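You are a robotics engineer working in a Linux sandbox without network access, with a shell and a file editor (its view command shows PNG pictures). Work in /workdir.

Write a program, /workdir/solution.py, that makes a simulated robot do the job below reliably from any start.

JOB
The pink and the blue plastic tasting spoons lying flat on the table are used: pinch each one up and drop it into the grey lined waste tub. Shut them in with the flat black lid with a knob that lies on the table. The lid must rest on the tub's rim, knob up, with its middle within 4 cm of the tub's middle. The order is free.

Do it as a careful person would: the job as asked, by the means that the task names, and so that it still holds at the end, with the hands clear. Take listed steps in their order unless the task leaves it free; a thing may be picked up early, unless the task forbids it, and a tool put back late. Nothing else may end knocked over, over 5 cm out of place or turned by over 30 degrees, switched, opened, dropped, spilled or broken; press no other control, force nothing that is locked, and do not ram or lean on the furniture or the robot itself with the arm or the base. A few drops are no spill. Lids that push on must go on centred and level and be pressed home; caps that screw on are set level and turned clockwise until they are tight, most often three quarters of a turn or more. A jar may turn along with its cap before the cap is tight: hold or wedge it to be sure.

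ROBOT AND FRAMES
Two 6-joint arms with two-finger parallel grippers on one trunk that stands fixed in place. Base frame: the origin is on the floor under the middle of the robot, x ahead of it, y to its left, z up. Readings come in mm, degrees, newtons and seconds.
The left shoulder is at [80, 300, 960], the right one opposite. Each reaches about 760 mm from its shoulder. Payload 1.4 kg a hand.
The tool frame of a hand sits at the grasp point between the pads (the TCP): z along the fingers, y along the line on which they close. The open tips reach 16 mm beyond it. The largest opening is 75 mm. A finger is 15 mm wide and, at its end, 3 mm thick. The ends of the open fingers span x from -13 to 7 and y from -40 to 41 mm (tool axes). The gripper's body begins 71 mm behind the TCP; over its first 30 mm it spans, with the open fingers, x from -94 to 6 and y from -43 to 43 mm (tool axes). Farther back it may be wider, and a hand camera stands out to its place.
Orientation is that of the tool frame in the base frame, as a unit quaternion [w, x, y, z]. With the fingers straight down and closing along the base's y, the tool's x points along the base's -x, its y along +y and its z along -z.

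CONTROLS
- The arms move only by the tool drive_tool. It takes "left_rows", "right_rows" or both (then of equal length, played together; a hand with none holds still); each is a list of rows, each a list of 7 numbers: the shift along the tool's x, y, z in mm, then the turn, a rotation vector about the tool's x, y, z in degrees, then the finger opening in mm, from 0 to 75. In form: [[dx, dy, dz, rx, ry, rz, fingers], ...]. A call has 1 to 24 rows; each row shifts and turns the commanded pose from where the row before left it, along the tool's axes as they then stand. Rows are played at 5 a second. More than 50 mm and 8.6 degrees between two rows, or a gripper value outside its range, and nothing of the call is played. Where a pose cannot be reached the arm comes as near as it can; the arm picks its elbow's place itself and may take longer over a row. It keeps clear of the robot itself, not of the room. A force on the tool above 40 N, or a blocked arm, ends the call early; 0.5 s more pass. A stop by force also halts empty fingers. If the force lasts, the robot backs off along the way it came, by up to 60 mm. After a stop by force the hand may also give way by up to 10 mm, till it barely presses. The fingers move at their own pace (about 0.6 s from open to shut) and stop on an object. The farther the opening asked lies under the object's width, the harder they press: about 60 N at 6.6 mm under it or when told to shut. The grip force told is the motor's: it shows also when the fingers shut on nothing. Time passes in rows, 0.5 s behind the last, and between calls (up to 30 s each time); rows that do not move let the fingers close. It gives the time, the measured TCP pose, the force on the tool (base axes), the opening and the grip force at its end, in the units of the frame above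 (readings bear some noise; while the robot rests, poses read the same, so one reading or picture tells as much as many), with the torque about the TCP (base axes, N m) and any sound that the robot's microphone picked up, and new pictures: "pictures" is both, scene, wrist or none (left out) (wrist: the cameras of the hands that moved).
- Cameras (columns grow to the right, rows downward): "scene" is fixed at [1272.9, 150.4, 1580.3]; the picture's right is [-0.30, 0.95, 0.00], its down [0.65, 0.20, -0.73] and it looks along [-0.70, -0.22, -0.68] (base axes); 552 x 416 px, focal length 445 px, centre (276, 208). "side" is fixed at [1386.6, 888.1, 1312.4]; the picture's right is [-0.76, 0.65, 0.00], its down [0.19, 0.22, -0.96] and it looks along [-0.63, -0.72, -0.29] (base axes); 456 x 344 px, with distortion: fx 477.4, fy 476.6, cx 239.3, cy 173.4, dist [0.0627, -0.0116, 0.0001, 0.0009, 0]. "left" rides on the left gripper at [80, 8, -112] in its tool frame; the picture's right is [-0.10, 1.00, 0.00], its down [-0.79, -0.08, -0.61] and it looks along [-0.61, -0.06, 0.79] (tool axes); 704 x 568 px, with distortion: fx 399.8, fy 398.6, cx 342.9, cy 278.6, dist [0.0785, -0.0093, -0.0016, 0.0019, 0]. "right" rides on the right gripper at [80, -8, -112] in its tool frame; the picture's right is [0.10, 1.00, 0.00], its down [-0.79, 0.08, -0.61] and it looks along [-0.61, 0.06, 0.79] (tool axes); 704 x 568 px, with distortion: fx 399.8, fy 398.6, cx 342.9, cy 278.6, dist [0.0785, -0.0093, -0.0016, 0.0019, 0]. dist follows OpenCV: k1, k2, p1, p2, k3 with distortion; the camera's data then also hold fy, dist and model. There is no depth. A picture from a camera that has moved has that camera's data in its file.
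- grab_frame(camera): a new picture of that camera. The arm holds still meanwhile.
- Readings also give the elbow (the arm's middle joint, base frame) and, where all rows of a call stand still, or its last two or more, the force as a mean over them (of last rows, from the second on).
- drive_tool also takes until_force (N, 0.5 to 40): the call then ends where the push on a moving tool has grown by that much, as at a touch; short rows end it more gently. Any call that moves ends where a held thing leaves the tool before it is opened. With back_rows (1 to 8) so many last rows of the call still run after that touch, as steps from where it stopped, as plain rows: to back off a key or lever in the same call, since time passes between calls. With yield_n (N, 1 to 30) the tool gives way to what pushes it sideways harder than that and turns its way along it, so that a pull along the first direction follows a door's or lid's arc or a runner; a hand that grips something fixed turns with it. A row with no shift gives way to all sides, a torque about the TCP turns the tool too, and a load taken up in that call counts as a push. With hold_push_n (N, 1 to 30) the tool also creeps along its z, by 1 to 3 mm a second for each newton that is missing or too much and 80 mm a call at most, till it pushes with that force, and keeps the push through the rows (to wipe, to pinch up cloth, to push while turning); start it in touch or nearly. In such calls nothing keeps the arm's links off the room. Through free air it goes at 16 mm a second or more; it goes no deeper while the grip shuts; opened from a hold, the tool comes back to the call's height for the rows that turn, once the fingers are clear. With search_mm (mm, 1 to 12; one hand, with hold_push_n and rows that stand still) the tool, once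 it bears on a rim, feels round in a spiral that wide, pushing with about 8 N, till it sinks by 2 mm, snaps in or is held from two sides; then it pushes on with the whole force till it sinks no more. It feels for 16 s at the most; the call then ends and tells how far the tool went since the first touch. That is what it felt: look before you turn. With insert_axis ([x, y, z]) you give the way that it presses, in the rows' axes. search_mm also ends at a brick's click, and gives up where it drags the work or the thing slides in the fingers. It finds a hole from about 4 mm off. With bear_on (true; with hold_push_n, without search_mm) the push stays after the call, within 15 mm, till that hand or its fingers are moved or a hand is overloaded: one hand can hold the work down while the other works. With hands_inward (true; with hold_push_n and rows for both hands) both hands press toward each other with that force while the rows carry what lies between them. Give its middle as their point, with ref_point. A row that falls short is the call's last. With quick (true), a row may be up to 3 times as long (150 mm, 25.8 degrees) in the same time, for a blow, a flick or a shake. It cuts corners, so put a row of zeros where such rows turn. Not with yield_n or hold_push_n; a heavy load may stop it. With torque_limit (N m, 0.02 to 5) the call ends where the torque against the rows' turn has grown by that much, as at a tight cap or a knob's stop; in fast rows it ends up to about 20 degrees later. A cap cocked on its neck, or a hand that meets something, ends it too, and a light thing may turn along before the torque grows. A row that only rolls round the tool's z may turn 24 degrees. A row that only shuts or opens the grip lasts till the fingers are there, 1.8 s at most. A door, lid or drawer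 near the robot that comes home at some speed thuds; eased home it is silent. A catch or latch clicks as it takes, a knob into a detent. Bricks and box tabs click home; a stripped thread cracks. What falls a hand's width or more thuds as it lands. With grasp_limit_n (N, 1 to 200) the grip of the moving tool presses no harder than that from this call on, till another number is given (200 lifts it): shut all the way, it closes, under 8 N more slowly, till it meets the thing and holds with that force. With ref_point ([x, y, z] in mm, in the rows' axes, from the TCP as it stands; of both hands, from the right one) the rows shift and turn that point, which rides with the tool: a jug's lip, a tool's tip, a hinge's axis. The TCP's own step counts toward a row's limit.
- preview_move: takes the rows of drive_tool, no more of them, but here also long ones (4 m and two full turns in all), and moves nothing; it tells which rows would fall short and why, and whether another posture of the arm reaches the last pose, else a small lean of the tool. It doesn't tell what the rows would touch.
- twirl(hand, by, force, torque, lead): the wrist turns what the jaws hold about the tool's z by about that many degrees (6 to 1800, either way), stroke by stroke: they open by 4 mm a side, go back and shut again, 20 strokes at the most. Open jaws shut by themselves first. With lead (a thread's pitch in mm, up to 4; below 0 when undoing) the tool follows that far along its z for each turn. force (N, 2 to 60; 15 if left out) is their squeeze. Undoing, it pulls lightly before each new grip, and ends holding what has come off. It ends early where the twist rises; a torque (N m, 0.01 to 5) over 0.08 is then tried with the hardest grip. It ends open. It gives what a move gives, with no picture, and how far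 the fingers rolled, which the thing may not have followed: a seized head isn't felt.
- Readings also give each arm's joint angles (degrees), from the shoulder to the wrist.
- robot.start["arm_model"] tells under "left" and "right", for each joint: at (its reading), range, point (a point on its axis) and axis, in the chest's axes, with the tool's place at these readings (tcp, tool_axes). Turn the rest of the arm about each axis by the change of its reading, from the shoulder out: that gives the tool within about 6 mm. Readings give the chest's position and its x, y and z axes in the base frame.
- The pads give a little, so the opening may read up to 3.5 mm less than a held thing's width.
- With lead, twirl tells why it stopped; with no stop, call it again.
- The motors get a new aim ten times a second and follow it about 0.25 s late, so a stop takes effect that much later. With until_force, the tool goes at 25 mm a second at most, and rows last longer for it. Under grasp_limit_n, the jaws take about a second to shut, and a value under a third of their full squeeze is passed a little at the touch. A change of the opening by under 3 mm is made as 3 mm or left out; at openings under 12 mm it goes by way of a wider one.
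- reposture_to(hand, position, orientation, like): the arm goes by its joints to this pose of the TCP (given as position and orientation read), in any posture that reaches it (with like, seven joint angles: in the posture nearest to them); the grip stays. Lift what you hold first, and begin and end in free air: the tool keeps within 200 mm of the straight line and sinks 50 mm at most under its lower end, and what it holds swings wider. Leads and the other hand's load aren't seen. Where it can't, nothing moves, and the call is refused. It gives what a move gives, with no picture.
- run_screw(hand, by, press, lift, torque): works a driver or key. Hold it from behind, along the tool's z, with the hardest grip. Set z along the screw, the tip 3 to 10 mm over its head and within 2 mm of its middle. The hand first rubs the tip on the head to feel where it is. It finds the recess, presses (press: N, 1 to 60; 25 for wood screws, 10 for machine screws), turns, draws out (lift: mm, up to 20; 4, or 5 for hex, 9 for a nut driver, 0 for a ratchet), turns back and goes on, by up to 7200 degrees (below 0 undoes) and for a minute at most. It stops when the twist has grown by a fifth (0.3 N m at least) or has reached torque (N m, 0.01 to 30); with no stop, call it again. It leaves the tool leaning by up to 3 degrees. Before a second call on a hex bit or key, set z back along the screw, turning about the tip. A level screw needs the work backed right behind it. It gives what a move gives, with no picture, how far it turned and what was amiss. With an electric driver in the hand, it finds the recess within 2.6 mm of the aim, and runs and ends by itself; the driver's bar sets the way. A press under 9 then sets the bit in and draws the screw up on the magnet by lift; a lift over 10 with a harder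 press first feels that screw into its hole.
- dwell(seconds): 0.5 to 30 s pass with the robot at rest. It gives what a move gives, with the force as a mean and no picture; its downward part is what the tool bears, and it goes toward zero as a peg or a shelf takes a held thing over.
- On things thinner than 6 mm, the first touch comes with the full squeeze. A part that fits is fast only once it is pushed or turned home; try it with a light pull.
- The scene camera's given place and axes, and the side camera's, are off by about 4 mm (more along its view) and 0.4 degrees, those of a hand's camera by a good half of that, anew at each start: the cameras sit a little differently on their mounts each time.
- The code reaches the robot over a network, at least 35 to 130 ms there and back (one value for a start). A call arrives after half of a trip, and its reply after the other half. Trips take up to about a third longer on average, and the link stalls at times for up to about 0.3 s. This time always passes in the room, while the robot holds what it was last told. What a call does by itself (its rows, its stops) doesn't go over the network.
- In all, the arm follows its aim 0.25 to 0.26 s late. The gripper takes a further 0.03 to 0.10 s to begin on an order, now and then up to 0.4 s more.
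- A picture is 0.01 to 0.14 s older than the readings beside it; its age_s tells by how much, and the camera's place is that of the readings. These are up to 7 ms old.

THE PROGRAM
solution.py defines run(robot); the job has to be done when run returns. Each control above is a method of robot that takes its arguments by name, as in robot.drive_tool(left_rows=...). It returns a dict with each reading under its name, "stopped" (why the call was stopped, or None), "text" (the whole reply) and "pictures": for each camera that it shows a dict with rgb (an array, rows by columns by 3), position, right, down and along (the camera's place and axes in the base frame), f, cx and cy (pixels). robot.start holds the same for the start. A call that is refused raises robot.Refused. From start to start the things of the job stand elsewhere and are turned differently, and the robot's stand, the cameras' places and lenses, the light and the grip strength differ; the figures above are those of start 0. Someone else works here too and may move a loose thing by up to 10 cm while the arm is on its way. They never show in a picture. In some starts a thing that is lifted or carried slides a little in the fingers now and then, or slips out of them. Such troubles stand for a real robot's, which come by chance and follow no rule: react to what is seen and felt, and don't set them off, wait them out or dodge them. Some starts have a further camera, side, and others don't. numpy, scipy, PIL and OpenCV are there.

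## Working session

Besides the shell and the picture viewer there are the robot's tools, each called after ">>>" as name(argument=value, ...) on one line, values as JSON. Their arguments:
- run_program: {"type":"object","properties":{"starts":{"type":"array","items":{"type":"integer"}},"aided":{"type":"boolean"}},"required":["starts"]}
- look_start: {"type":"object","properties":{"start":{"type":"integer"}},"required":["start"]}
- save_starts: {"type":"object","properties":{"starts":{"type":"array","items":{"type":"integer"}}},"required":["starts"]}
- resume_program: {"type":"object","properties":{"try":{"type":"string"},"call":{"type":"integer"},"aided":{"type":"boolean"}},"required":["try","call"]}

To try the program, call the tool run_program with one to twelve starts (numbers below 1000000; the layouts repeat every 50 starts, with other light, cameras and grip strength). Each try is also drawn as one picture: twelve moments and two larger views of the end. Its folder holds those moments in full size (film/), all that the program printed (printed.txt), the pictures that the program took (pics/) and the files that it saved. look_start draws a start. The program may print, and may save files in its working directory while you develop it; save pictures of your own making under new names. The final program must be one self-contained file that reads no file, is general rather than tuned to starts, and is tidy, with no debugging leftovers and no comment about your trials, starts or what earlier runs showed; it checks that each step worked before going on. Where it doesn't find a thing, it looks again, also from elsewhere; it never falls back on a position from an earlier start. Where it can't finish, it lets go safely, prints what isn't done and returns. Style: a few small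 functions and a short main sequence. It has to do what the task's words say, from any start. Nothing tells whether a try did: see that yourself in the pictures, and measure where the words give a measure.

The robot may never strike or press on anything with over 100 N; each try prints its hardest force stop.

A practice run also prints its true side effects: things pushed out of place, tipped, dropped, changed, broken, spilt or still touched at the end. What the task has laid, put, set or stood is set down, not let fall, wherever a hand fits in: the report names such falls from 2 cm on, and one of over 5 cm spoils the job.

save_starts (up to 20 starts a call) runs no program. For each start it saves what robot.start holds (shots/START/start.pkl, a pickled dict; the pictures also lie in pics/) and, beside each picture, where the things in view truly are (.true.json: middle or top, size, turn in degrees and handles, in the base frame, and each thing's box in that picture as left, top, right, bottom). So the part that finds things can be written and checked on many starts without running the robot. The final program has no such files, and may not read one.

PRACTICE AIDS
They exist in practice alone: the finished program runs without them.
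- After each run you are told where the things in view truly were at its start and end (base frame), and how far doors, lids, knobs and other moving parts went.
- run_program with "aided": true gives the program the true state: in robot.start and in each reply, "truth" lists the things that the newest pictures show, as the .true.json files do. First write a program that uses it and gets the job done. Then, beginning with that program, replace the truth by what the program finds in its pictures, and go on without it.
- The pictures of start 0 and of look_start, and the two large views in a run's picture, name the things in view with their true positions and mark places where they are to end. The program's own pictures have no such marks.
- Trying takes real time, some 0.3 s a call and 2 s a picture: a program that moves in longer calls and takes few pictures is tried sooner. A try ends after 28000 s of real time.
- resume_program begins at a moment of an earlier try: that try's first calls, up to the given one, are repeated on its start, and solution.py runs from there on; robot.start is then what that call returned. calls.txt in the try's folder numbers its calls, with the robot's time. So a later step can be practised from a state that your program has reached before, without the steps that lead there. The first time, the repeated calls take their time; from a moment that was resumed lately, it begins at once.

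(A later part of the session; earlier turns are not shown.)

View /workdir/v/a.png

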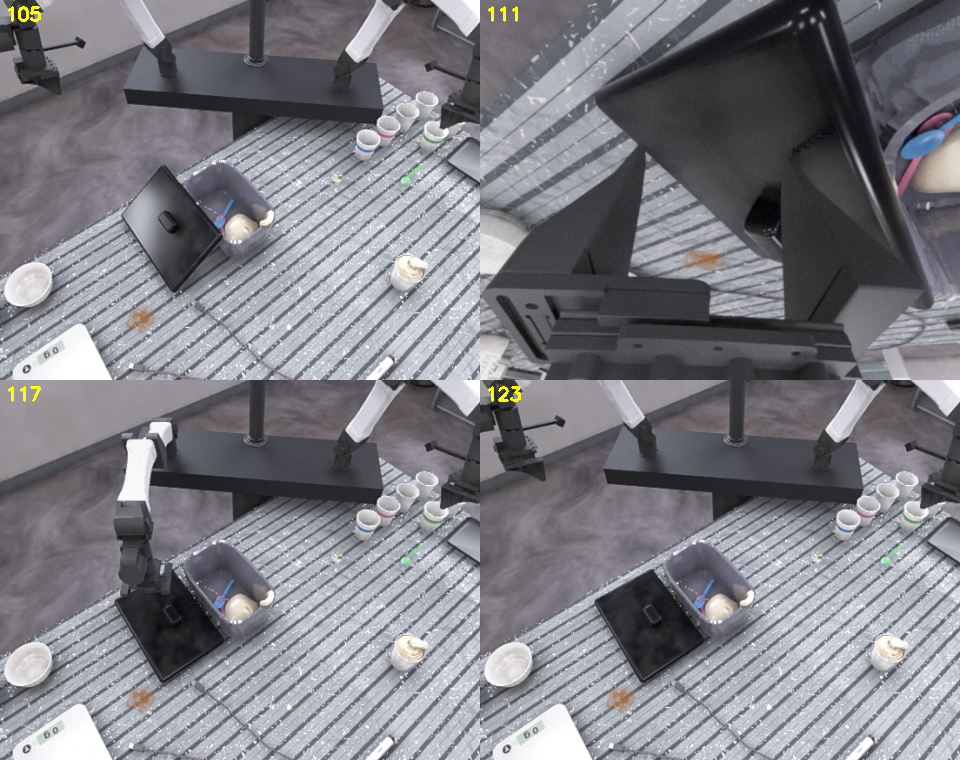

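>>> run_program(starts=[25,75,103,109,112,119,122,129], aided=true)

```text
start 25: the program ran to its end; ended at 180 s after 123 calls; force stops 0; side effects: none; picture: runs/021_start25/film.png
truly, at the start (base frame, mm): tasting spoon middle [308.0, 194.0, 752.0], turned -51.0 degrees; lined waste tub middle [584.0, -46.0, 810.0], turned 45.0 degrees; tasting spoon middle [540.0, 241.0, 752.0], turned -149.0 degrees; chocolate hopper lid middle [740.0, -346.0, 774.0], turned 52.0 degrees; blue striped paper cup middle [329.0, 315.0, 786.0], turned 105.0 degrees; pink striped paper cup middle [258.0, 385.0, 786.0], turned 55.0 degrees; tasting spoon middle [397.0, 461.0, 752.0], turned -40.0 degrees; paper cup middle [187.0, 456.0, 786.0], turned 5.0 degrees; green striped paper cup middle [265.0, 534.0, 786.0], turned -155.0 degrees; paper cup middle [120.0, 530.0, 786.0], turned -45.0 degrees; small white ice cream cup middle [753.0, 378.0, 804.0], turned -100.0 degrees; paper cup middle [198.0, 608.0, 786.0], turned 155.0 degrees; serving tray middle [357.0, 711.0, 758.0], turned -43.0 degrees
truly, at the end (base frame, mm): tasting spoon middle [618.0, -78.0, 756.0], turned -132.0 degrees; lined waste tub middle [584.0, -46.0, 810.0], turned 45.0 degrees; tasting spoon middle [619.0, -55.0, 758.0], turned -167.0 degrees; chocolate hopper lid middle [593.0, -44.0, 884.0], turned 133.0 degrees; green striped paper cup middle [265.0, 534.0, 786.0], turned -155.0 degrees; paper cup middle [198.0, 608.0, 786.0], turned 155.0 degrees; paper cup middle [187.0, 456.0, 786.0], turned 5.0 degrees; tasting spoon middle [397.0, 461.0, 752.0], turned -40.0 degrees; pink striped paper cup middle [258.0, 385.0, 786.0], turned 55.0 degrees; paper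 cup middle [120.0, 530.0, 786.0], turned -45.0 degrees; serving tray middle [357.0, 711.0, 758.0], turned -43.0 degrees; blue striped paper cup middle [329.0, 315.0, 786.0], turned 105.0 degrees; sponge middle [481.0, 877.0, 766.0]
truly, parts that move: kitchen scale tare button slides from 0 (shut) to 2 (open) mm: -0 at the start, -0 to -0 on the way, -0 at the end
Pinch pink left [-10.   0.   0.   4.] 6.7
Pinch blue left [-10. 180.   0.   8.] 6.7
Carry right 4 [-90.  -0.  52.] 0
Knob right 31.7 [ 1.3 -2.   1. ] 0.91
Done: both spoons are in the tub and the lid is on it.
calls 124

start 75: the program ran to its end; ended at 243 s after 152 calls; force stops 0; side effects: none; picture: runs/021_start75/film.png
truly, at the start (base frame, mm): tasting spoon middle [308.0, 194.0, 752.0], turned -51.0 degrees; lined waste tub middle [584.0, -46.0, 810.0], turned 45.0 degrees; tasting spoon middle [540.0, 241.0, 752.0], turned -149.0 degrees; chocolate hopper lid middle [740.0, -346.0, 774.0], turned 52.0 degrees; blue striped paper cup middle [329.0, 315.0, 786.0], turned 105.0 degrees; pink striped paper cup middle [258.0, 385.0, 786.0], turned 55.0 degrees; tasting spoon middle [397.0, 461.0, 752.0], turned -40.0 degrees; paper cup middle [187.0, 456.0, 786.0], turned 5.0 degrees; green striped paper cup middle [265.0, 534.0, 786.0], turned -155.0 degrees; small white ice cream cup middle [753.0, 378.0, 804.0], turned -100.0 degrees; paper cup middle [120.0, 530.0, 786.0], turned -45.0 degrees; paper cup middle [198.0, 608.0, 786.0], turned 155.0 degrees; serving tray middle [357.0, 711.0, 758.0], turned -43.0 degrees
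truly, at the end (base frame, mm): tasting spoon middle [593.0, -82.0, 756.0], turned 12.0 degrees; lined waste tub middle [584.0, -46.0, 810.0], turned 45.0 degrees; tasting spoon middle [580.0, -67.0, 759.0], turned -16.0 degrees; chocolate hopper lid middle [593.0, -41.0, 884.0], turned 132.0 degrees; green striped paper cup middle [265.0, 534.0, 786.0], turned -155.0 degrees; paper cup middle [198.0, 608.0, 786.0], turned 155.0 degrees; paper cup middle [187.0, 456.0, 786.0], turned 5.0 degrees; pink striped paper cup middle [258.0, 385.0, 786.0], turned 55.0 degrees; tasting spoon middle [397.0, 461.0, 752.0], turned -40.0 degrees; paper cup middle [120.0, 530.0, 786.0], turned -45.0 degrees; serving tray middle [357.0, 711.0, 758.0], turned -43.0 degrees; blue striped paper cup middle [329.0, 315.0, 786.0], turned 105.0 degrees; sponge middle [481.0, 877.0, 766.0]
truly, parts that move: kitchen scale tare button slides from 0 (shut) to 2 (open) mm: -0 at the start, -0 to -0 on the way, -0 at the end
Pinch pink left [-10.   0.   0.   4.] 6.5
Pinch blue left [-10. 180.   0.   8.] 6.8
Trouble: the blue spoon is not in the left hand
Pinch blue left [-10.   0.   0.  -4.] 6.5
Carry right 4 [-90.  -0.  52.] 0
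Knob right 31.6 [ 0.9 -2.1 -1.4] 0.9
Done: both spoons are in the tub and the lid is on it.
calls 153

start 103: the program ran to its end; ended at 200 s after 132 calls; force stops 0; side effects: none; picture: runs/021_start103/film.png
truly, at the start (base frame, mm): tasting spoon middle [529.0, 289.0, 752.0], turned -49.0 degrees; lined waste tub middle [442.0, 60.0, 810.0], turned 0.0 degrees; tasting spoon middle [698.0, 179.0, 752.0], turned 175.0 degrees; chocolate hopper lid middle [459.0, -266.0, 774.0], turned -27.0 degrees; sundae bowl middle [440.0, -570.0, 773.0], turned -90.0 degrees; blue striped paper cup middle [655.0, 440.0, 786.0], turned 60.0 degrees; data lead plug middle [728.0, -265.0, 753.0], turned -165.0 degrees; pink striped paper cup middle [655.0, 540.0, 786.0], turned 10.0 degrees; data lead plug middle [756.0, -452.0, 753.0], turned -140.0 degrees; kitchen scale tare button middle [614.0, -645.0, 769.0], slid to -0.0 (shut 0.0, open 2.0); sundae bowl middle [440.0, -705.0, 773.0], turned -90.0 degrees; kitchen scale middle [700.0, -590.0, 759.0], turned -90.0 degrees
truly, at the end (base frame, mm): tasting spoon middle [421.0, 47.0, 756.0], turned -41.0 degrees; lined waste tub middle [442.0, 60.0, 810.0], turned 0.0 degrees; tasting spoon middle [424.0, 50.0, 764.0], turned -156.0 degrees; chocolate hopper lid middle [452.0, 75.0, 884.0], turned -90.0 degrees; sundae bowl middle [440.0, -570.0, 773.0], turned -90.0 degrees; sundae bowl middle [440.0, -705.0, 773.0], turned -90.0 degrees; kitchen scale tare button middle [614.0, -645.0, 769.0], slid to -0.0 (shut 0.0, open 2.0); pink striped paper cup middle [655.0, 540.0, 786.0], turned 10.0 degrees; blue striped paper cup middle [655.0, 440.0, 786.0], turned 60.0 degrees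; measuring jug middle [470.0, -910.0, 822.0], turned -70.0 degrees; dial middle [630.0, -770.0, 798.0], turned to 0.0 degrees (shut 0.0, open 355.0); kitchen timer middle [630.0, -770.0, 767.0], turned -90.0 degrees; kitchen scale middle [700.0, -590.0, 759.0], turned -90.0 degrees
truly, parts that move: kitchen scale tare button slides from 0 (shut) to 2 (open) mm: -0 at the start, -0 to -0 on the way, -0 at the end; dial turns from 0 (shut) to 355 (open) degrees: 0 at the start, 0 to 0 on the way, 0 at the end
Trouble: the pink spoon is not where it was seen
Pinch pink left [-10.   0.   0.   4.] 6.4
Pinch blue left [  6. 180.   0.  40.] 5.5
Carry right 1 [90.  0. 32.] 0
Knob right 31.8 [3.9 0.2 2.8] 0.95
Done: both spoons are in the tub and the lid is on it.
calls 133

start 109: the program ran to its end; ended at 265 s after 175 calls; force stops 0; side effects: none; picture: runs/021_start109/film.png
truly, at the start (base frame, mm): tasting spoon middle [225.0, 126.0, 752.0], turned 9.0 degrees; lined waste tub middle [555.0, -22.0, 810.0], turned 45.0 degrees; tasting spoon middle [509.0, 176.0, 752.0], turned -171.0 degrees; chocolate hopper lid middle [754.0, -233.0, 774.0], turned 45.0 degrees; blue striped paper cup middle [293.0, 350.0, 786.0], turned 105.0 degrees; tasting spoon middle [362.0, 496.0, 752.0], turned -40.0 degrees; pink striped paper cup middle [223.0, 421.0, 786.0], turned 55.0 degrees; paper cup middle [152.0, 491.0, 786.0], turned 5.0 degrees; green striped paper cup middle [230.0, 569.0, 786.0], turned -155.0 degrees; small white ice cream cup middle [718.0, 414.0, 804.0], turned -100.0 degrees; paper cup middle [85.0, 566.0, 786.0], turned -45.0 degrees; paper cup middle [163.0, 643.0, 786.0], turned 155.0 degrees
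truly, at the end (base frame, mm): lined waste tub middle [555.0, -22.0, 810.0], turned 45.0 degrees; tasting spoon middle [532.0, -44.0, 756.0], turned 165.0 degrees; chocolate hopper lid middle [563.0, -11.0, 885.0], turned 136.0 degrees; green striped paper cup middle [230.0, 569.0, 786.0], turned -155.0 degrees; tasting spoon middle [362.0, 496.0, 752.0], turned -40.0 degrees; pink striped paper cup middle [223.0, 421.0, 786.0], turned 55.0 degrees; paper cup middle [163.0, 643.0, 786.0], turned 155.0 degrees; paper cup middle [152.0, 491.0, 786.0], turned 5.0 degrees; blue striped paper cup middle [293.0, 350.0, 786.0], turned 105.0 degrees; serving tray middle [322.0, 746.0, 758.0], turned -43.0 degrees; paper cup middle [85.0, 566.0, 786.0], turned -45.0 degrees
truly, parts that move: kitchen scale tare button slides from 0 (shut) to 2 (open) mm: -0 at the start, -0 to -0 on the way, -0 at the end
Elsewhere [  8.3 -88.7   5.3  14.1]
Pinch pink left [-10.   0.   0. -16.] 6.1
Pinch blue left [-10. 180.   0.   4.] 6.9
Drag [inf  5.] [-64.6  58.7  33.2 -39.2  -0.   32. ] [-80. -80.]
Carry right 1 [-90.  -0.  36.] 0
Knob right 31.6 [-2.9  0.   2.5] 0.92
Done: both spoons are in the tub and the lid is on it.
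calls 176

start 112: the program ran to its end; ended at 349 s after 237 calls; force stops 4, the hardest at 40 N; side effects: none; picture: runs/021_start112/film.png
truly, at the start (base frame, mm): tasting spoon middle [345.0, 156.0, 752.0], turned -177.0 degrees; lined waste tub middle [615.0, 120.0, 810.0], turned 45.0 degrees; tasting spoon middle [447.0, 285.0, 752.0], turned 123.0 degrees; chocolate hopper lid middle [774.0, -187.0, 774.0], turned -126.0 degrees; blue striped paper cup middle [329.0, 385.0, 786.0], turned 105.0 degrees; pink striped paper cup middle [258.0, 456.0, 786.0], turned 55.0 degrees; tasting spoon middle [397.0, 532.0, 752.0], turned -40.0 degrees; paper cup middle [187.0, 527.0, 786.0], turned 5.0 degrees; small white ice cream cup middle [753.0, 449.0, 804.0], turned -100.0 degrees
truly, at the end (base frame, mm): tasting spoon middle [632.0, 106.0, 756.0], turned 178.0 degrees; lined waste tub middle [616.0, 120.0, 810.0], turned 45.0 degrees; tasting spoon middle [593.0, 107.0, 761.0], turned 91.0 degrees; chocolate hopper lid middle [624.0, 121.0, 884.0], turned -47.0 degrees; pink striped paper cup middle [258.0, 456.0, 786.0], turned 55.0 degrees; paper cup middle [187.0, 527.0, 786.0], turned 5.0 degrees; tasting spoon middle [397.0, 532.0, 752.0], turned -40.0 degrees; blue striped paper cup middle [329.0, 385.0, 786.0], turned 105.0 degrees
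truly, parts that move: kitchen scale tare button slides from 0 (shut) to 2 (open) mm: -0 at the start, -0 to -0 on the way, -0 at the end
Pinch pink left [-10. 180.   0.   4.] 6.8
Pinch blue left [-10. 180.   0.   4.] 6.8
Drag [inf 12.] [  55.6  -60.7   32.2 -225.3    0.    40. ] [-100.  -20.]
Drag [inf 10.] [  52.6  -47.7   33.8 -226.6    0.    24. ] [-20. -20.]
Carry right 9 [90.  0. 52.] 0
Knob right 31.7 [ 0.7 -1.5  2.3] 0.96
Carry left 4 [90.  0. 52.] 5
Knob left 31.9 [ 2.7  1.3 18.4] 0.92
Done: both spoons are in the tub and the lid is on it.
calls 238

start 119: the program ran to its end; ended at 215 s after 136 calls; force stops 0; side effects: none; picture: runs/021_start119/film.png
truly, at the start (base frame, mm): tasting spoon middle [307.0, 284.0, 752.0], turned -57.0 degrees; lined waste tub middle [441.0, 17.0, 810.0], turned 45.0 degrees; tasting spoon middle [373.0, 333.0, 752.0], turned 156.0 degrees; chocolate hopper lid middle [706.0, -159.0, 774.0], turned 74.0 degrees; blue striped paper cup middle [293.0, 421.0, 786.0], turned 105.0 degrees; pink striped paper cup middle [223.0, 491.0, 786.0], turned 55.0 degrees; tasting spoon middle [362.0, 567.0, 752.0], turned -40.0 degrees; paper cup middle [152.0, 562.0, 786.0], turned 5.0 degrees; small white ice cream cup middle [718.0, 484.0, 804.0], turned -100.0 degrees; green striped paper cup middle [230.0, 640.0, 786.0], turned -155.0 degrees
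truly, at the end (base frame, mm): tasting spoon middle [443.0, -4.0, 756.0], turned 5.0 degrees; lined waste tub middle [441.0, 17.0, 810.0], turned 45.0 degrees; tasting spoon middle [448.0, 14.0, 759.0], turned 170.0 degrees; chocolate hopper lid middle [451.0, 21.0, 884.0], turned 135.0 degrees; green striped paper cup middle [230.0, 640.0, 786.0], turned -155.0 degrees; pink striped paper cup middle [223.0, 491.0, 786.0], turned 55.0 degrees; tasting spoon middle [362.0, 567.0, 752.0], turned -40.0 degrees; blue striped paper cup middle [293.0, 421.0, 786.0], turned 105.0 degrees; paper cup middle [152.0, 562.0, 786.0], turned 5.0 degrees; paper cup middle [163.0, 714.0, 786.0], turned 155.0 degrees; paper cup middle [85.0, 636.0, 786.0], turned -45.0 degrees; serving tray middle [322.0, 817.0, 758.0], turned -43.0 degrees; small white ice cream cup middle [718.0, 484.0, 804.0], turned -100.0 degrees
Pinch pink left [-10.   0.   0.   4.] 6.3
Pinch blue left [-10. 180.   0.   4.] 7.0
Carry right 2 [-90.  -0.  44.] 0
Knob right 31.8 [ 1.6 -0.2  1.8] 0.83
Done: both spoons are in the tub and the lid is on it.
calls 137

start 122: the program ran to its end; ended at 212 s after 140 calls; force stops 0; side effects: none; picture: runs/021_start122/film.png
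truly, at the start (base frame, mm): tasting spoon middle [254.0, 77.0, 752.0], turned -118.0 degrees; lined waste tub middle [524.0, 77.0, 810.0], turned 45.0 degrees; tasting spoon middle [401.0, 291.0, 752.0], turned -53.0 degrees; chocolate hopper lid middle [628.0, -148.0, 774.0], turned 125.0 degrees; blue striped paper cup middle [293.0, 350.0, 786.0], turned 105.0 degrees; pink striped paper cup middle [223.0, 421.0, 786.0], turned 55.0 degrees; tasting spoon middle [362.0, 496.0, 752.0], turned -40.0 degrees; paper cup middle [152.0, 491.0, 786.0], turned 5.0 degrees; green striped paper cup middle [230.0, 569.0, 786.0], turned -155.0 degrees; small white ice cream cup middle [718.0, 414.0, 804.0], turned -100.0 degrees; paper cup middle [85.0, 566.0, 786.0], turned -45.0 degrees; paper cup middle [163.0, 643.0, 786.0], turned 155.0 degrees
truly, at the end (base frame, mm): tasting spoon middle [536.0, 41.0, 756.0], turned 15.0 degrees; lined waste tub middle [524.0, 77.0, 810.0], turned 45.0 degrees; tasting spoon middle [536.0, 55.0, 760.0], turned 19.0 degrees; chocolate hopper lid middle [532.0, 85.0, 884.0], turned 137.0 degrees; green striped paper cup middle [230.0, 569.0, 786.0], turned -155.0 degrees; tasting spoon middle [362.0, 496.0, 752.0], turned -40.0 degrees; paper cup middle [163.0, 643.0, 786.0], turned 155.0 degrees; pink striped paper cup middle [223.0, 421.0, 786.0], turned 55.0 degrees; paper cup middle [152.0, 491.0, 786.0], turned 5.0 degrees; serving tray middle [322.0, 746.0, 758.0], turned -43.0 degrees; blue striped paper cup middle [293.0, 350.0, 786.0], turned 105.0 degrees; paper cup middle [85.0, 566.0, 786.0], turned -45.0 degrees; sponge middle [445.0, 912.0, 766.0]
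Trouble: the pink spoon is not where it was seen
Pinch pink left [-10.   0.   0.   4.] 6.8
Pinch blue left [-10.   0.   0.   4.] 6.6
Carry right 1 [-90.  -0.  36.] 0
Knob right 31.7 [ 3.2 -1.9  3.3] 0.84
Done: both spoons are in the tub and the lid is on it.
calls 141

start 129: the program ran to its end; ended at 228 s after 158 calls; force stops 0; side effects: none; picture: runs/021_start129/film.png
truly, at the start (base frame, mm): tasting spoon middle [296.0, 189.0, 752.0], turned 145.0 degrees; lined waste tub middle [483.0, -2.0, 810.0], turned 45.0 degrees; tasting spoon middle [457.0, 379.0, 752.0], turned 30.0 degrees; chocolate hopper lid middle [664.0, -196.0, 774.0], turned 48.0 degrees; blue striped paper cup middle [293.0, 421.0, 786.0], turned 105.0 degrees; pink striped paper cup middle [223.0, 491.0, 786.0], turned 55.0 degrees; tasting spoon middle [362.0, 567.0, 752.0], turned -40.0 degrees; paper cup middle [152.0, 562.0, 786.0], turned 5.0 degrees; small white ice cream cup middle [718.0, 484.0, 804.0], turned -100.0 degrees; green striped paper cup middle [230.0, 640.0, 786.0], turned -155.0 degrees
truly, at the end (base frame, mm): tasting spoon middle [518.0, 42.0, 771.0], turned -165.0 degrees; lined waste tub middle [483.0, -2.0, 810.0], turned 45.0 degrees; tasting spoon middle [491.0, 3.0, 768.0], turned 55.0 degrees; chocolate hopper lid middle [475.0, 11.0, 884.0], turned 137.0 degrees; green striped paper cup middle [230.0, 640.0, 786.0], turned -155.0 degrees; pink striped paper cup middle [223.0, 491.0, 786.0], turned 55.0 degrees; tasting spoon middle [362.0, 567.0, 752.0], turned -40.0 degrees; blue striped paper cup middle [293.0, 421.0, 786.0], turned 105.0 degrees; paper cup middle [152.0, 562.0, 786.0], turned 5.0 degrees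; paper cup middle [163.0, 714.0, 786.0], turned 155.0 degrees; paper cup middle [85.0, 636.0, 786.0], turned -45.0 degrees; serving tray middle [322.0, 817.0, 758.0], turned -43.0 degrees
truly, parts that move: kitchen scale tare button slides from 0 (shut) to 2 (open) mm: -0 at the start, -0 to -0 on the way, -0 at the end
Pinch pink left [-10. 180.   0.   4.] 6.7
Pinch blue left [-10.   0.   0.   4.] 6.7
Drag [11.  3.] [-13.2  76.9  33.8 -30.8  -0.   24. ] [-40. -60.]
Carry right 1 [-90.  -0.  24.] 0
Knob right 31.8 [1.9 0.1 0.4] 0.97
Done: both spoons are in the tub and the lid is on it.
calls 159
```

```bash
cd /workdir && n=$(grep -n '# Drag' runs/021_start112/trace.txt | head -1 | cut -d: -f1); sed -n "$((n-5)),\$p" runs/021_start112/trace.txt | tr -s ' ' | cut -c1-190
```

```text
81 grab_frame scene
 # lid [ 770.7 -191.2 750. 234.3 0. 0. ] 0.54 [3.5 7.8]
 # lid [687.2 121.8 859. 134.9 0. 0. ] 0.11 [5.4 3.1]
82 grab_frame scene
83 grab_frame scene
 # Drag [inf 12.] [ 55.6 -60.7 32.2 -225.3 0. 40. ] [-100. -20.]
84 t=126 r n=19 [ 657. -210.7 967.7 8.6 0.1 40.5] w=75.0 g=0 F=[-8.3, -1.0, -3.1] 
85 t=127 r n=6 [ 668.1 -203.3 863.3 9.2 0. 40.5] w=75.0 g=0 F=[2.6, -0.1, 2.8] 
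86 grab_frame scene
 # lid [ 770.7 -191.2 750. 234.2 0. 0. ] 0.56 [8.2 2.9]
 # still [59.3]
87 grab_frame right
 # sight [ 778.8 -184.2 744.9 234.2 -0.7 0.7]
88 t=130 r n=4 [ 677.3 -194.9 821.4 9. 0.1 38.8] w=75.0 g=0 F=[-9.8, -2.4, 0.2] 
89 grab_frame scene
 # lid [ 770.4 -191.7 750. 234.3 0. 0. ] 0.52 [8.3 3.3]
 # still [54.3]
90 grab_frame right
 # sight [ 779.8 -183.8 745.2 234.1 -0.5 0.3]
91 t=133 r n=6 [ 699.9 -193.1 795.9 8.9 -0.1 39.5] w=0.0 g=37 F=[-9.5, -1.8, 1.0] 
92 t=135 r n=5 [ 698.9 -193.8 787.3 8.9 -0.1 39.5] w=0.0 g=38 F=[-12.5, -2.3, 1.9] 
93 t=136 r n=4 [ 702. -192.5 787.2 8.9 -0.1 40. ] w=0.0 g=38 F=[-7.9, -0.9, 2.9] 
94 t=137 r n=4 [ 705.6 -191.7 786.9 8.9 -0. 41.1] w=0.0 g=37 F=[5.0, 1.5, 3.6] 
95 t=139 r n=4 [ 707.3 -192.2 786.6 8.8 -0. 41.6] w=0.0 g=38 F=[3.0, 0.4, 5.3] 
96 t=140 r n=4 [ 707.1 -192.2 786.9 8.9 0. 42. ] w=0.0 g=38 F=[9.1, 1.4, 3.4] 
97 t=142 r n=4 [ 704.3 -191.8 786.2 8.8 0.1 41.6] w=0.0 g=38 F=[-9.7, -3.1, 4.7] 
98 t=143 r n=4 [ 694.4 -195.4 787.1 8.6 0.3 40.1] w=0.0 g=38 F=[13.6, 2.6, 1.2] 
99 t=144 r n=4 [ 688.9 -196.5 786.2 8.6 0.2 41. ] w=0.0 g=38 F=[8.8, 1.6, 3.4] 
100 t=146 r n=4 [ 682.9 -196.6 786. 8.6 0.1 40.8] w=0.0 g=38 F=[13.1, 2.6, 3.8] 
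101 t=147 r n=4 [ 674.1 -199.3 785.3 9. 0.1 40.1] w=0.0 g=38 F=[6.9, 1.3, 4.8] 
102 t=148 r n=4 [ 665.6 -200.6 785.5 9. 0.1 40.3] w=0.0 g=38 F=[12.1, 1.6, 3.8] 
103 t=150 r n=4 [ 657.7 -202.1 784.7 9. 0.3 40.3] w=0.0 g=38 F=[6.7, 2.4, 4.8] 
104 t=151 r n=4 [ 649. -203.9 784.4 8.9 0.3 40. ] w=0.0 g=37 F=[5.9, 1.0, 7.0] 
105 t=152 r n=4 [ 636.3 -206.3 784.3 8.8 0.1 39.4] w=0.0 g=37 F=[6.9, 0.6, 6.0] 
106 t=154 r n=3 [ 631.4 -207.1 784.6 8.7 0.2 39.2] w=0.0 g=38 F=[10.0, 1.6, 5.8] 
107 t=155 r n=4 [ 622.5 -208.3 784.6 8.8 0.1 39.6] w=0.0 g=38 F=[8.0, 1.0, 4.5] 
108 t=156 r n=3 [ 618.6 -208.3 784. 8.7 0.1 40. ] w=0.0 g=38 F=[5.1, 1.4, 4.7] 
109 t=157 r n=4 [ 614.2 -210.6 783.7 8.7 0.1 40.3] w=0.0 g=38 F=[6.9, 1.5, 6.7] 
110 t=159 r n=4 [ 609. -210.6 788.9 8.9 0.2 41.5] w=0.0 g=37 F=[0.5, 0.3, 0.3] ['stopped in row 4 (right hand): the arm was blocked (hand on something outside); the commanded pose is now the
111 t=161 r n=4 [ 605.4 -212. 786.3 8.9 0.1 40.6] w=0.0 g=38 F=[1.4, 1.7, 1.2] 
112 t=162 r n=4 [ 604.8 -212.1 785.7 8.9 0.1 42. ] w=0.0 g=37 F=[5.0, 1.4, 2.0] 
113 t=163 r n=4 [ 604.3 -212.7 785.1 8.8 0.3 41.9] w=0.0 g=38 F=[0.4, 1.4, 4.2] 
114 t=167 r n=15 [ 640.9 -204.4 832.4 9. 0.4 53.1] w=0.0 g=38 F=[-1.5, -0.3, -1.9] 
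115 t=168 r n=3 [ 643.3 -204.5 840.7 8.9 0.4 53.8] w=0.0 g=37 F=[0.6, -0.6, -2.9] 
116 t=170 r n=7 [ 623.3 -207.2 886.2 9.1 0.4 54.9] w=0.0 g=38 F=[7.5, 1.6, -1.9] 
117 t=172 r n=5 [ 620.4 -208.1 953. 9. 0.3 53.7] w=0.0 g=37 F=[0.9, -0.5, -2.7] 
118 t=176 r n=18 [ 311.4 -556.5 964.7 -45.8 0.6 10.9] w=0.0 g=38 F=[-1.3, 1.3, 0.3] 
119 grab_frame scene TRUE r lid [700.0, -202.0, 774.0] -126.0 0;
 # tub [615.2 115.9 750. 45.6 0. 0. ] 0.56 [0.55]
120 grab_frame scene
 # lid [ 695. -205.3 750. 234.6 0. 0. ] 0.51 [3.6 9.3]
 # lid [589.3 7.6 859. 44.5 0. 0. ] 0.29 [11.9 10.6]
121 grab_frame scene
 # Drag [inf 10.] [ 52.6 -47.7 33.8 -226.6 0. 24. ] [-20. -20.]
122 t=184 r n=17 [ 582.3 -228.9 966.9 7.5 0.6 24.6] w=75.0 g=0 F=[-9.8, -0.8, -3.0] 
123 t=186 r n=6 [ 611. -223.5 871.6 7.9 0.2 24.1] w=75.0 g=0 F=[0.3, -0.6, 1.4] 
124 grab_frame scene
 # lid [ 694.2 -205.1 750. 235. 0. 0. ] 0.53 [9.9 3.7]
 # still [54.7]
125 grab_frame right
 # sight [ 700.7 -198.3 742. 234.3 0.3 0.3]
126 t=188 r n=4 [ 616. -215.2 819.7 8.2 -0.6 22.8] w=75.0 g=0 F=[-8.2, -1.6, -0.5] 
127 t=189 r n=3 [ 620.7 -213.8 819.4 7.4 -0.4 24. ] w=75.0 g=0 F=[-0.4, -0.3, -0.9] 
128 t=191 r n=3 [ 618.1 -214.3 819.4 7.5 -0.5 23.7] w=75.0 g=0 F=[12.4, 0.7, -0.2] 
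129 t=192 r n=3 [ 616.3 -213.7 820.8 7.5 -0.5 23.4] w=75.0 g=0 F=[-3.1, -1.4, -3.0] 
130 grab_frame scene
 # lid [ 694.1 -205.2 750. 235. 0. 0. ] 0.53 [11.5 6.8]
 # still [54.3]
131 grab_frame right
 # sight [ 700.3 -200.1 748. 234.3 -0.8 1.4]
132 t=195 r n=5 [ 635.8 -213.2 817.6 7.9 -0.8 24.3] w=0.0 g=40 F=[-12.7, -2.6, 0.8] 
133 t=196 r n=4 [ 631.1 -214.7 799.8 7.8 -0.6 22.5] w=0.0 g=40 F=[-3.7, -0.7, 0.3] 
134 t=198 r n=5 [ 630.5 -215.3 789. 7.8 -0.5 22.4] w=0.0 g=40 F=[-5.5, -0.7, 0.7] 
135 t=199 r n=4 [ 631.9 -214.7 788.2 7.9 -0.4 22.7] w=0.0 g=40 F=[-6.1, -1.7, 1.7] 
136 t=200 r n=4 [ 631.8 -215. 787.8 7.9 -0.4 22.7] w=0.0 g=40 F=[5.8, 1.2, 4.1] 
137 t=202 r n=4 [ 631.9 -214.9 787.8 7.9 -0.4 22.9] w=0.0 g=40 F=[5.9, 0.5, 5.1] 
138 t=203 r n=3 [ 632.1 -215.2 787.6 7.6 -0.5 22.6] w=0.0 g=40 F=[-9.3, -0.4, 4.6] 
139 t=204 r n=3 [ 631.7 -215.7 787.3 7.6 -0.4 23.6] w=0.0 g=41 F=[-8.1, -0.8, 5.8] 
140 t=205 r n=4 [ 631.3 -216.9 787.5 7.9 0.1 24.9] w=0.0 g=41 F=[-5.0, 0.8, 4.6] 
141 t=207 r n=5 [ 627.6 -222.8 787.6 7.9 0.7 24.6] w=0.0 g=40 F=[2.2, 1.9, 3.8] 
142 t=208 r n=5 [ 622.1 -232. 787.2 8.1 -0.3 23.9] w=0.0 g=40 F=[1.3, 2.4, 5.4] 
143 t=210 r n=4 [ 615.3 -238.5 786.9 7.6 -0.5 23.6] w=0.0 g=40 F=[-5.2, 1.1, 5.1] 
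144 t=211 r n=3 [ 610.7 -240.5 786.7 7.4 -1. 22.7] w=0.0 g=40 F=[-3.6, 0.1, 5.5] 
145 t=212 r n=3 [ 610.7 -240.1 786.9 7.3 -1. 22.7] w=0.0 g=40 F=[0.7, 0.8, 6.4] 
146 t=214 r n=8 [ 612.4 -238.4 788.3 7.4 -0.8 22.7] w=0.0 g=40 F=[-10.8, -1.4, 1.2] 
147 t=215 r n=3 [ 610.1 -238.9 788.8 7.3 -0.8 22.1] w=0.0 g=40 F=[-6.0, -1.4, 0.0] 
148 t=216 r n=3 [ 609.7 -239. 789.2 7.3 -0.8 22. ] w=0.0 g=40 F=[4.9, 0.9, -0.6] 
149 t=218 r n=3 [ 605.7 -239.6 790.1 7.2 -0.8 21. ] w=0.0 g=40 F=[-1.2, 0.0, -2.0] 
150 t=219 r n=3 [ 606.6 -239.4 797. 7.3 -0.9 21. ] w=0.0 g=40 F=[-1.0, -0.3, -1.2] 
151 t=221 r n=8 [ 596.3 -241.1 846.9 7.2 -0.8 21. ] w=0.0 g=40 F=[8.7, 1.3, -1.5] 
152 t=223 r n=6 [ 571.3 -243.9 963.9 7.2 -0.9 21.3] w=0.0 g=40 F=[2.1, 0.9, -0.9] 
153 t=226 r n=16 [ 311.3 -559.7 960.5 -45.8 0.3 10.2] w=0.0 g=40 F=[3.4, -2.9, 2.7] 
154 grab_frame scene TRUE r lid [684.0, -219.0, 774.0] -124.0 0;
 # tub [616. 117. 750. 46.1 0. 0. ] 0.57 [0.55]
155 grab_frame scene
 # lid [ 680.5 -219.8 750. 236.9 0. 0. ] 0.53 [ 4.8 11.5]
 # lid [576.3 -1.7 859. 222.2 0. 0. ] 0.3 [10.1 11.7]
156 grab_frame scene
 # Carry right 9 [90. 0. 52.] 0
157 t=235 r n=19 [ 659.2 -201.3 969.4 -33.2 0.6 52.1] w=74.7 g=0 F=[-9.2, -4.0, -2.7] 
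158 t=237 r n=6 [ 673.1 -196.6 864.4 -33.1 0.6 52.3] w=74.7 g=0 F=[-4.8, -1.9, 1.0] 
159 grab_frame scene
 # lid [ 679. -221. 750. 237.4 0. 0. ] 0.54 [12.3 4.9]
 # still [54.6]
160 grab_frame right
 # sight [ 689.7 -222.9 743.5 236.3 -0.1 -0.1]
161 t=239 r n=4 [ 677.1 -199.5 815.5 -33.4 -0.9 51.4] w=74.7 g=0 F=[-10.1, -2.9, 0.8] 
162 grab_frame scene
 # lid [ 679. -220.6 750. 237. 0. 0. ] 0.57 [12.6 9. ]
 # still [56.3]
163 grab_frame right
 # sight [ 685.4 -227.8 746.8 235.7 -1. -1. ]
164 grab_frame right
 # knob [ 689.2 -224. 744.5 235.7 -1. -1. ] 0.96
165 t=243 r n=4 [ 683.3 -202.9 812.3 -34.6 1.1 51.9] w=74.7 g=0 F=[-3.6, -1.0, 1.0] 
166 t=244 r n=3 [ 681. -203.6 808.2 -34.4 0.9 50.8] w=74.7 g=0 F=[-6.7, -1.8, 1.0] 
167 t=246 r n=7 [ 704.8 -215.7 787.7 -34.3 1.7 51.7] w=74.7 g=0 F=[12.2, 4.0, -0.5] 
168 grab_frame right
169 t=248 r n=3 [ 702.3 -217.8 786.4 -34.5 1. 51.5] w=31.7 g=55 F=[-1.8, -0.6, 2.0] 
 # Knob right 31.7 [ 0.7 -1.5 2.3] 0.96
170 t=249 r n=3 [ 702.3 -217.5 787.1 -34.7 0.9 51.2] w=31.7 g=55 F=[-8.7, -2.9, 0.3] 
171 t=250 r n=3 [ 700.9 -216.8 788. -34.9 0.9 50.9] w=31.7 g=55 F=[-11.1, -2.9, -0.5] 
172 t=251 r n=3 [ 700.5 -217.5 789.1 -34.9 0.9 50.8] w=31.7 g=56 F=[-3.5, -0.5, -2.1] 
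173 t=252 r n=3 [ 698.5 -218.2 791.9 -34.8 0.2 50.2] w=31.7 g=55 F=[12.7, 4.0, -3.9] 
174 t=254 r n=6 [ 701.4 -230.4 803. -33.8 -0.3 49.1] w=31.7 g=55 F=[-5.7, -1.2, -2.5] 
175 t=257 r n=10 [ 670.4 -239.7 929.8 -33.8 0.5 50. ] w=31.7 g=55 F=[-1.5, -0.3, -5.3] 
176 t=258 r n=3 [ 675.5 -240.4 962.1 -34.1 2.1 52.3] w=31.7 g=55 F=[-8.2, -2.7, -4.5] 
177 t=259 r n=3 [ 676.4 -241.4 952.5 -34.5 1.4 51.5] w=31.7 g=55 F=[8.2, 2.9, 0.6] 
178 t=264 r n=24 [586. 85. 931.2 41.3 0.3 49.6] w=31.7 g=55 F=[-3.6, -2.6, -2.4] 
179 t=265 r n=3 [578. 94.8 931.6 43.9 1. 49.6] w=31.7 g=55 F=[9.2, 5.5, -1.7] 
180 t=267 r n=3 [578.2 98. 937.7 44. 0.9 50.4] w=31.7 g=55 F=[12.7, 9.0, -1.1] 
181 grab_frame scene TRUE r lid [578.0, 78.0, 922.0] -46.0 2;
 # lid [588.6 70.2 903.6 312.9 0. 0. ] 0.55 [15.3 6.6]
 # tub [616.3 115.8 750. 43.6 0. 0. ] 0.29 [0.26]
 # held [-14.1 18.2 0. 2.3 0. 0. ]
182 t=268 r n=4 [584.8 114.3 940.7 44.9 0.8 52.3] w=31.7 g=55 F=[-7.6, -6.2, -3.1] 
183 t=270 r n=3 [584.8 114.6 928.7 45.1 1. 51.3] w=31.7 g=55 F=[1.9, 1.7, -1.0] 
184 t=271 r n=5 [586.5 115.7 911.1 44.8 1.1 51. ] w=31.7 g=54 F=[1.7, 1.8, -1.0] 
185 t=273 r n=5 [591.3 120.8 902. 45.1 0.9 52.9] w=31.7 g=55 F=[7.3, 5.3, -0.2] 
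186 t=274 r n=4 [593.1 121.5 899.9 45. 0.8 53.4] w=31.7 g=55 F=[-2.8, -2.5, -1.2] 
187 t=275 r n=4 [594.1 123.1 899.2 45. 0.7 54.3] w=31.7 g=54 F=[13.0, 10.1, 0.6] 
188 t=277 r n=4 [594. 123. 898.2 44.9 0.8 54.4] w=31.7 g=55 F=[7.1, 4.8, 1.5] 
189 t=278 r n=4 [593.5 123.5 898. 45. 0.8 54.7] w=31.7 g=55 F=[11.6, 8.2, 2.6] 
190 t=280 r n=4 [594.2 123.8 897. 44.9 0.9 55. ] w=31.7 g=55 F=[6.6, 5.4, 3.5] 
191 t=282 r n=3 [595. 123.5 897.6 44.8 1.2 55.1] w=75.0 g=0 F=[-1.8, -1.2, -0.1] 
192 t=283 r n=3 [592.9 122. 897.8 45.1 0.7 54.3] w=75.0 g=0 F=[-4.4, -3.6, -0.8] 
193 t=284 r n=3 [593. 122.1 902.9 45. 0.7 54.1] w=75.0 g=0 F=[-6.6, -4.7, -2.0] 
194 t=286 r n=7 [575.8 106.1 932.6 44.9 0.7 53.4] w=75.0 g=0 F=[13.0, 9.2, 0.7] 
195 t=287 r n=3 [573.5 104.9 960.5 45. 0.8 53.2] w=75.0 g=0 F=[-7.8, -6.7, -2.6] 
196 t=292 r n=24 [ 344. -546.4 962.2 -40.2 0.8 12.9] w=75.0 g=0 F=[3.4, -1.7, 0.9] 
197 t=294 r n=4 [ 309.7 -559.2 960.2 -46.1 0. 10. ] w=75.0 g=0 F=[4.3, -2.8, 1.9] 
198 grab_frame scene TRUE r lid [595.0, 105.0, 883.0] -45.0 3;
 # tub [605. 116.9 750. 48.5 0. 0. ] 0.29 [0.18]
199 grab_frame scene
 # lid [295. 241.7 750. 137.9 0. 0. ] 0.4 [11.2 10.7]
 # lid [586.9 97.9 859. 314.9 0. 0. ] 0.42 [ 5.8 11.6]
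 # Carry left 4 [90. 0. 52.] 5
200 t=300 l n=20 [554.2 99.4 964.9 44.8 -0.7 51.2] w=74.9 g=0 F=[-10.2, 10.2, -3.4] 
201 t=301 l n=3 [569.2 88.8 977.6 45.1 -5.1 53.2] w=74.9 g=0 F=[-9.1, 8.7, -4.5] 
202 t=302 l n=4 [571.6 87.5 974. 45. -5.2 53.3] w=74.9 g=0 F=[-7.1, 9.5, -5.0] 
203 t=304 l n=4 [553.4 100.6 965.4 44.5 1.2 52.1] w=74.9 g=0 F=[-8.1, 10.5, -5.3] 
204 grab_frame scene
 # lid [586.1 98.8 859. 315.5 0. 0. ] 0.43 [11.3 5.6]
 # still [42.9]
205 grab_frame left
 # sight [608.4 83.1 869.2 316.1 1.5 4.9]
206 t=306 l n=4 [550.4 100.9 937.2 46. 3.2 51.9] w=74.9 g=0 F=[-0.3, 1.4, 0.5] 
207 t=308 l n=4 [582.9 80. 946.8 46.3 -6.3 53.8] w=74.9 g=0 F=[-7.6, 7.0, -2.4] 
208 grab_frame scene
 # lid [586.1 98.4 859. 315.7 0. 0. ] 0.5 [11.6 8. ]
 # still [50.4]
209 grab_frame left
 # sight [599.4 93.5 853.3 316.2 0.9 1.8]
210 grab_frame left
 # knob [603. 82.4 866.9 316.2 0.9 1.8] 0.92
211 t=312 l n=5 [564. 89. 905.8 46.3 1.1 52.6] w=74.9 g=0 F=[-4.1, 4.6, -0.9] 
212 t=313 l n=4 [569.5 85. 923.9 46.3 -1.8 53. ] w=74.9 g=0 F=[-10.7, 9.4, -2.0] 
213 t=316 l n=7 [596.9 97.7 905.2 47. -2.6 56.5] w=74.9 g=0 F=[10.1, -7.9, -0.5] ['stopped in row 7 (left hand): the force on the tool passed its limit at 40 N (the readings are from after t
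214 t=318 l n=5 [590.2 98. 899.8 46.5 -1. 53.4] w=74.9 g=0 F=[4.3, -4.3, -1.1] ['stopped in row 5 (left hand): the force on the tool passed its limit at 40 N (the readings are from after the
215 t=319 l n=3 [597.5 94.2 908.3 46.3 -3.5 53.9] w=74.9 g=0 F=[8.7, -7.5, 1.2] 
216 t=321 l n=4 [598.1 98.4 910.6 46.7 -3. 55.1] w=74.9 g=0 F=[10.8, -7.5, -0.1] ['stopped in row 4 (left hand): the force on the tool passed its limit at 40 N (the readings are from after t
217 grab_frame left
218 t=323 l n=3 [598. 97.6 917.7 46.6 -3.9 55. ] w=31.9 g=55 F=[5.9, -5.3, 1.0] 
 # Knob left 31.9 [ 2.7 1.3 18.4] 0.92
219 t=324 l n=3 [596. 96.8 926.2 46.5 -4.2 54.6] w=31.9 g=54 F=[-6.1, 4.2, -4.0] 
220 t=325 l n=4 [571.2 108.4 932.4 45.9 0.6 51.7] w=31.9 g=54 F=[12.0, -10.2, 0.8] 
221 t=326 l n=3 [576. 105.4 959.2 45.7 -4. 52.9] w=31.9 g=54 F=[6.0, -5.2, 0.7] 
222 t=328 l n=4 [605.4 128.6 957.1 41.4 -1.7 53.7] w=31.9 g=54 F=[6.1, -5.7, 1.2] 
223 grab_frame scene TRUE r lid [609.0, 124.0, 922.0] -51.0 3;
 # lid [617.3 117.1 916.8 303.9 0. 0. ] 0.37 [14.1 9.3]
 # tub [616.1 116.3 750. 43.8 0. 0. ] 0.32 [0.3]
 # held [-21.6 12.5 0. 6.3 0. 0. ]
224 t=330 l n=4 [606.4 124.4 929.9 43.8 -1.2 52.5] w=31.9 g=55 F=[-6.9, 4.0, -4.8] 
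225 t=331 l n=5 [616.2 124.1 922.4 45. -2.5 54. ] w=31.9 g=54 F=[-20.4, 12.4, -4.5] 
226 t=332 l n=4 [614.1 124.7 915.9 44.9 -1.3 53.6] w=31.9 g=54 F=[-13.7, 9.6, -2.5] ['stopped in row 2 (left hand): the force on the tool passed its limit at 40 N (the readings are from afte
227 t=334 l n=5 [619. 122.2 918.8 45. -3.5 54.3] w=31.9 g=54 F=[10.0, -6.9, 5.0] 
228 t=335 l n=4 [617.7 122.9 917.9 44.9 -3.6 54.4] w=31.9 g=54 F=[6.8, -4.3, 5.9] 
229 t=336 l n=4 [617.8 122.9 917.4 45. -3.8 54.6] w=31.9 g=54 F=[5.1, -4.4, 4.3] 
230 t=338 l n=4 [618.3 123. 916.5 45. -4.2 54.9] w=31.9 g=54 F=[-3.7, 1.3, 3.6] 
231 t=339 l n=3 [618.3 123.2 907.2 45.1 -3.5 54.8] w=74.7 g=0 F=[-7.3, 4.7, -0.9] 
232 t=340 l n=3 [617.4 123.8 910.3 45.1 -3. 54.5] w=74.7 g=0 F=[-12.7, 7.7, -2.3] 
233 t=342 l n=7 [591.2 111.5 930.8 45.1 -1.5 53.3] w=74.7 g=0 F=[9.2, -6.6, 0.4] 
234 t=344 l n=4 [589.5 110.7 949.7 44.9 -3.2 54.6] w=74.7 g=0 F=[6.0, -3.2, -0.1] 
235 t=348 l n=20 [308.1 555.3 958.1 46.4 -0.7 10.1] w=74.7 g=0 F=[-3.2, -4.3, -3.5] 
236 grab_frame scene TRUE e tub [616.0, 120.0, 810.0] 45.0 0; TRUE r lid [624.0, 121.0, 884.0] -47.0 3;
 # tub [617.9 118.2 750. 48.1 0. 0. ] 0.29 [0.23]
237 grab_frame scene
 # lid [322.6 254.2 750. 315.4 0. 0. ] 0.4 [10. 11.2]
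 # lid [614.6 115. 859. 313.5 0. 0. ] 0.48 [ 5.9 11.5]
 # Done: both spoons are in the tub and the lid is on it.
```

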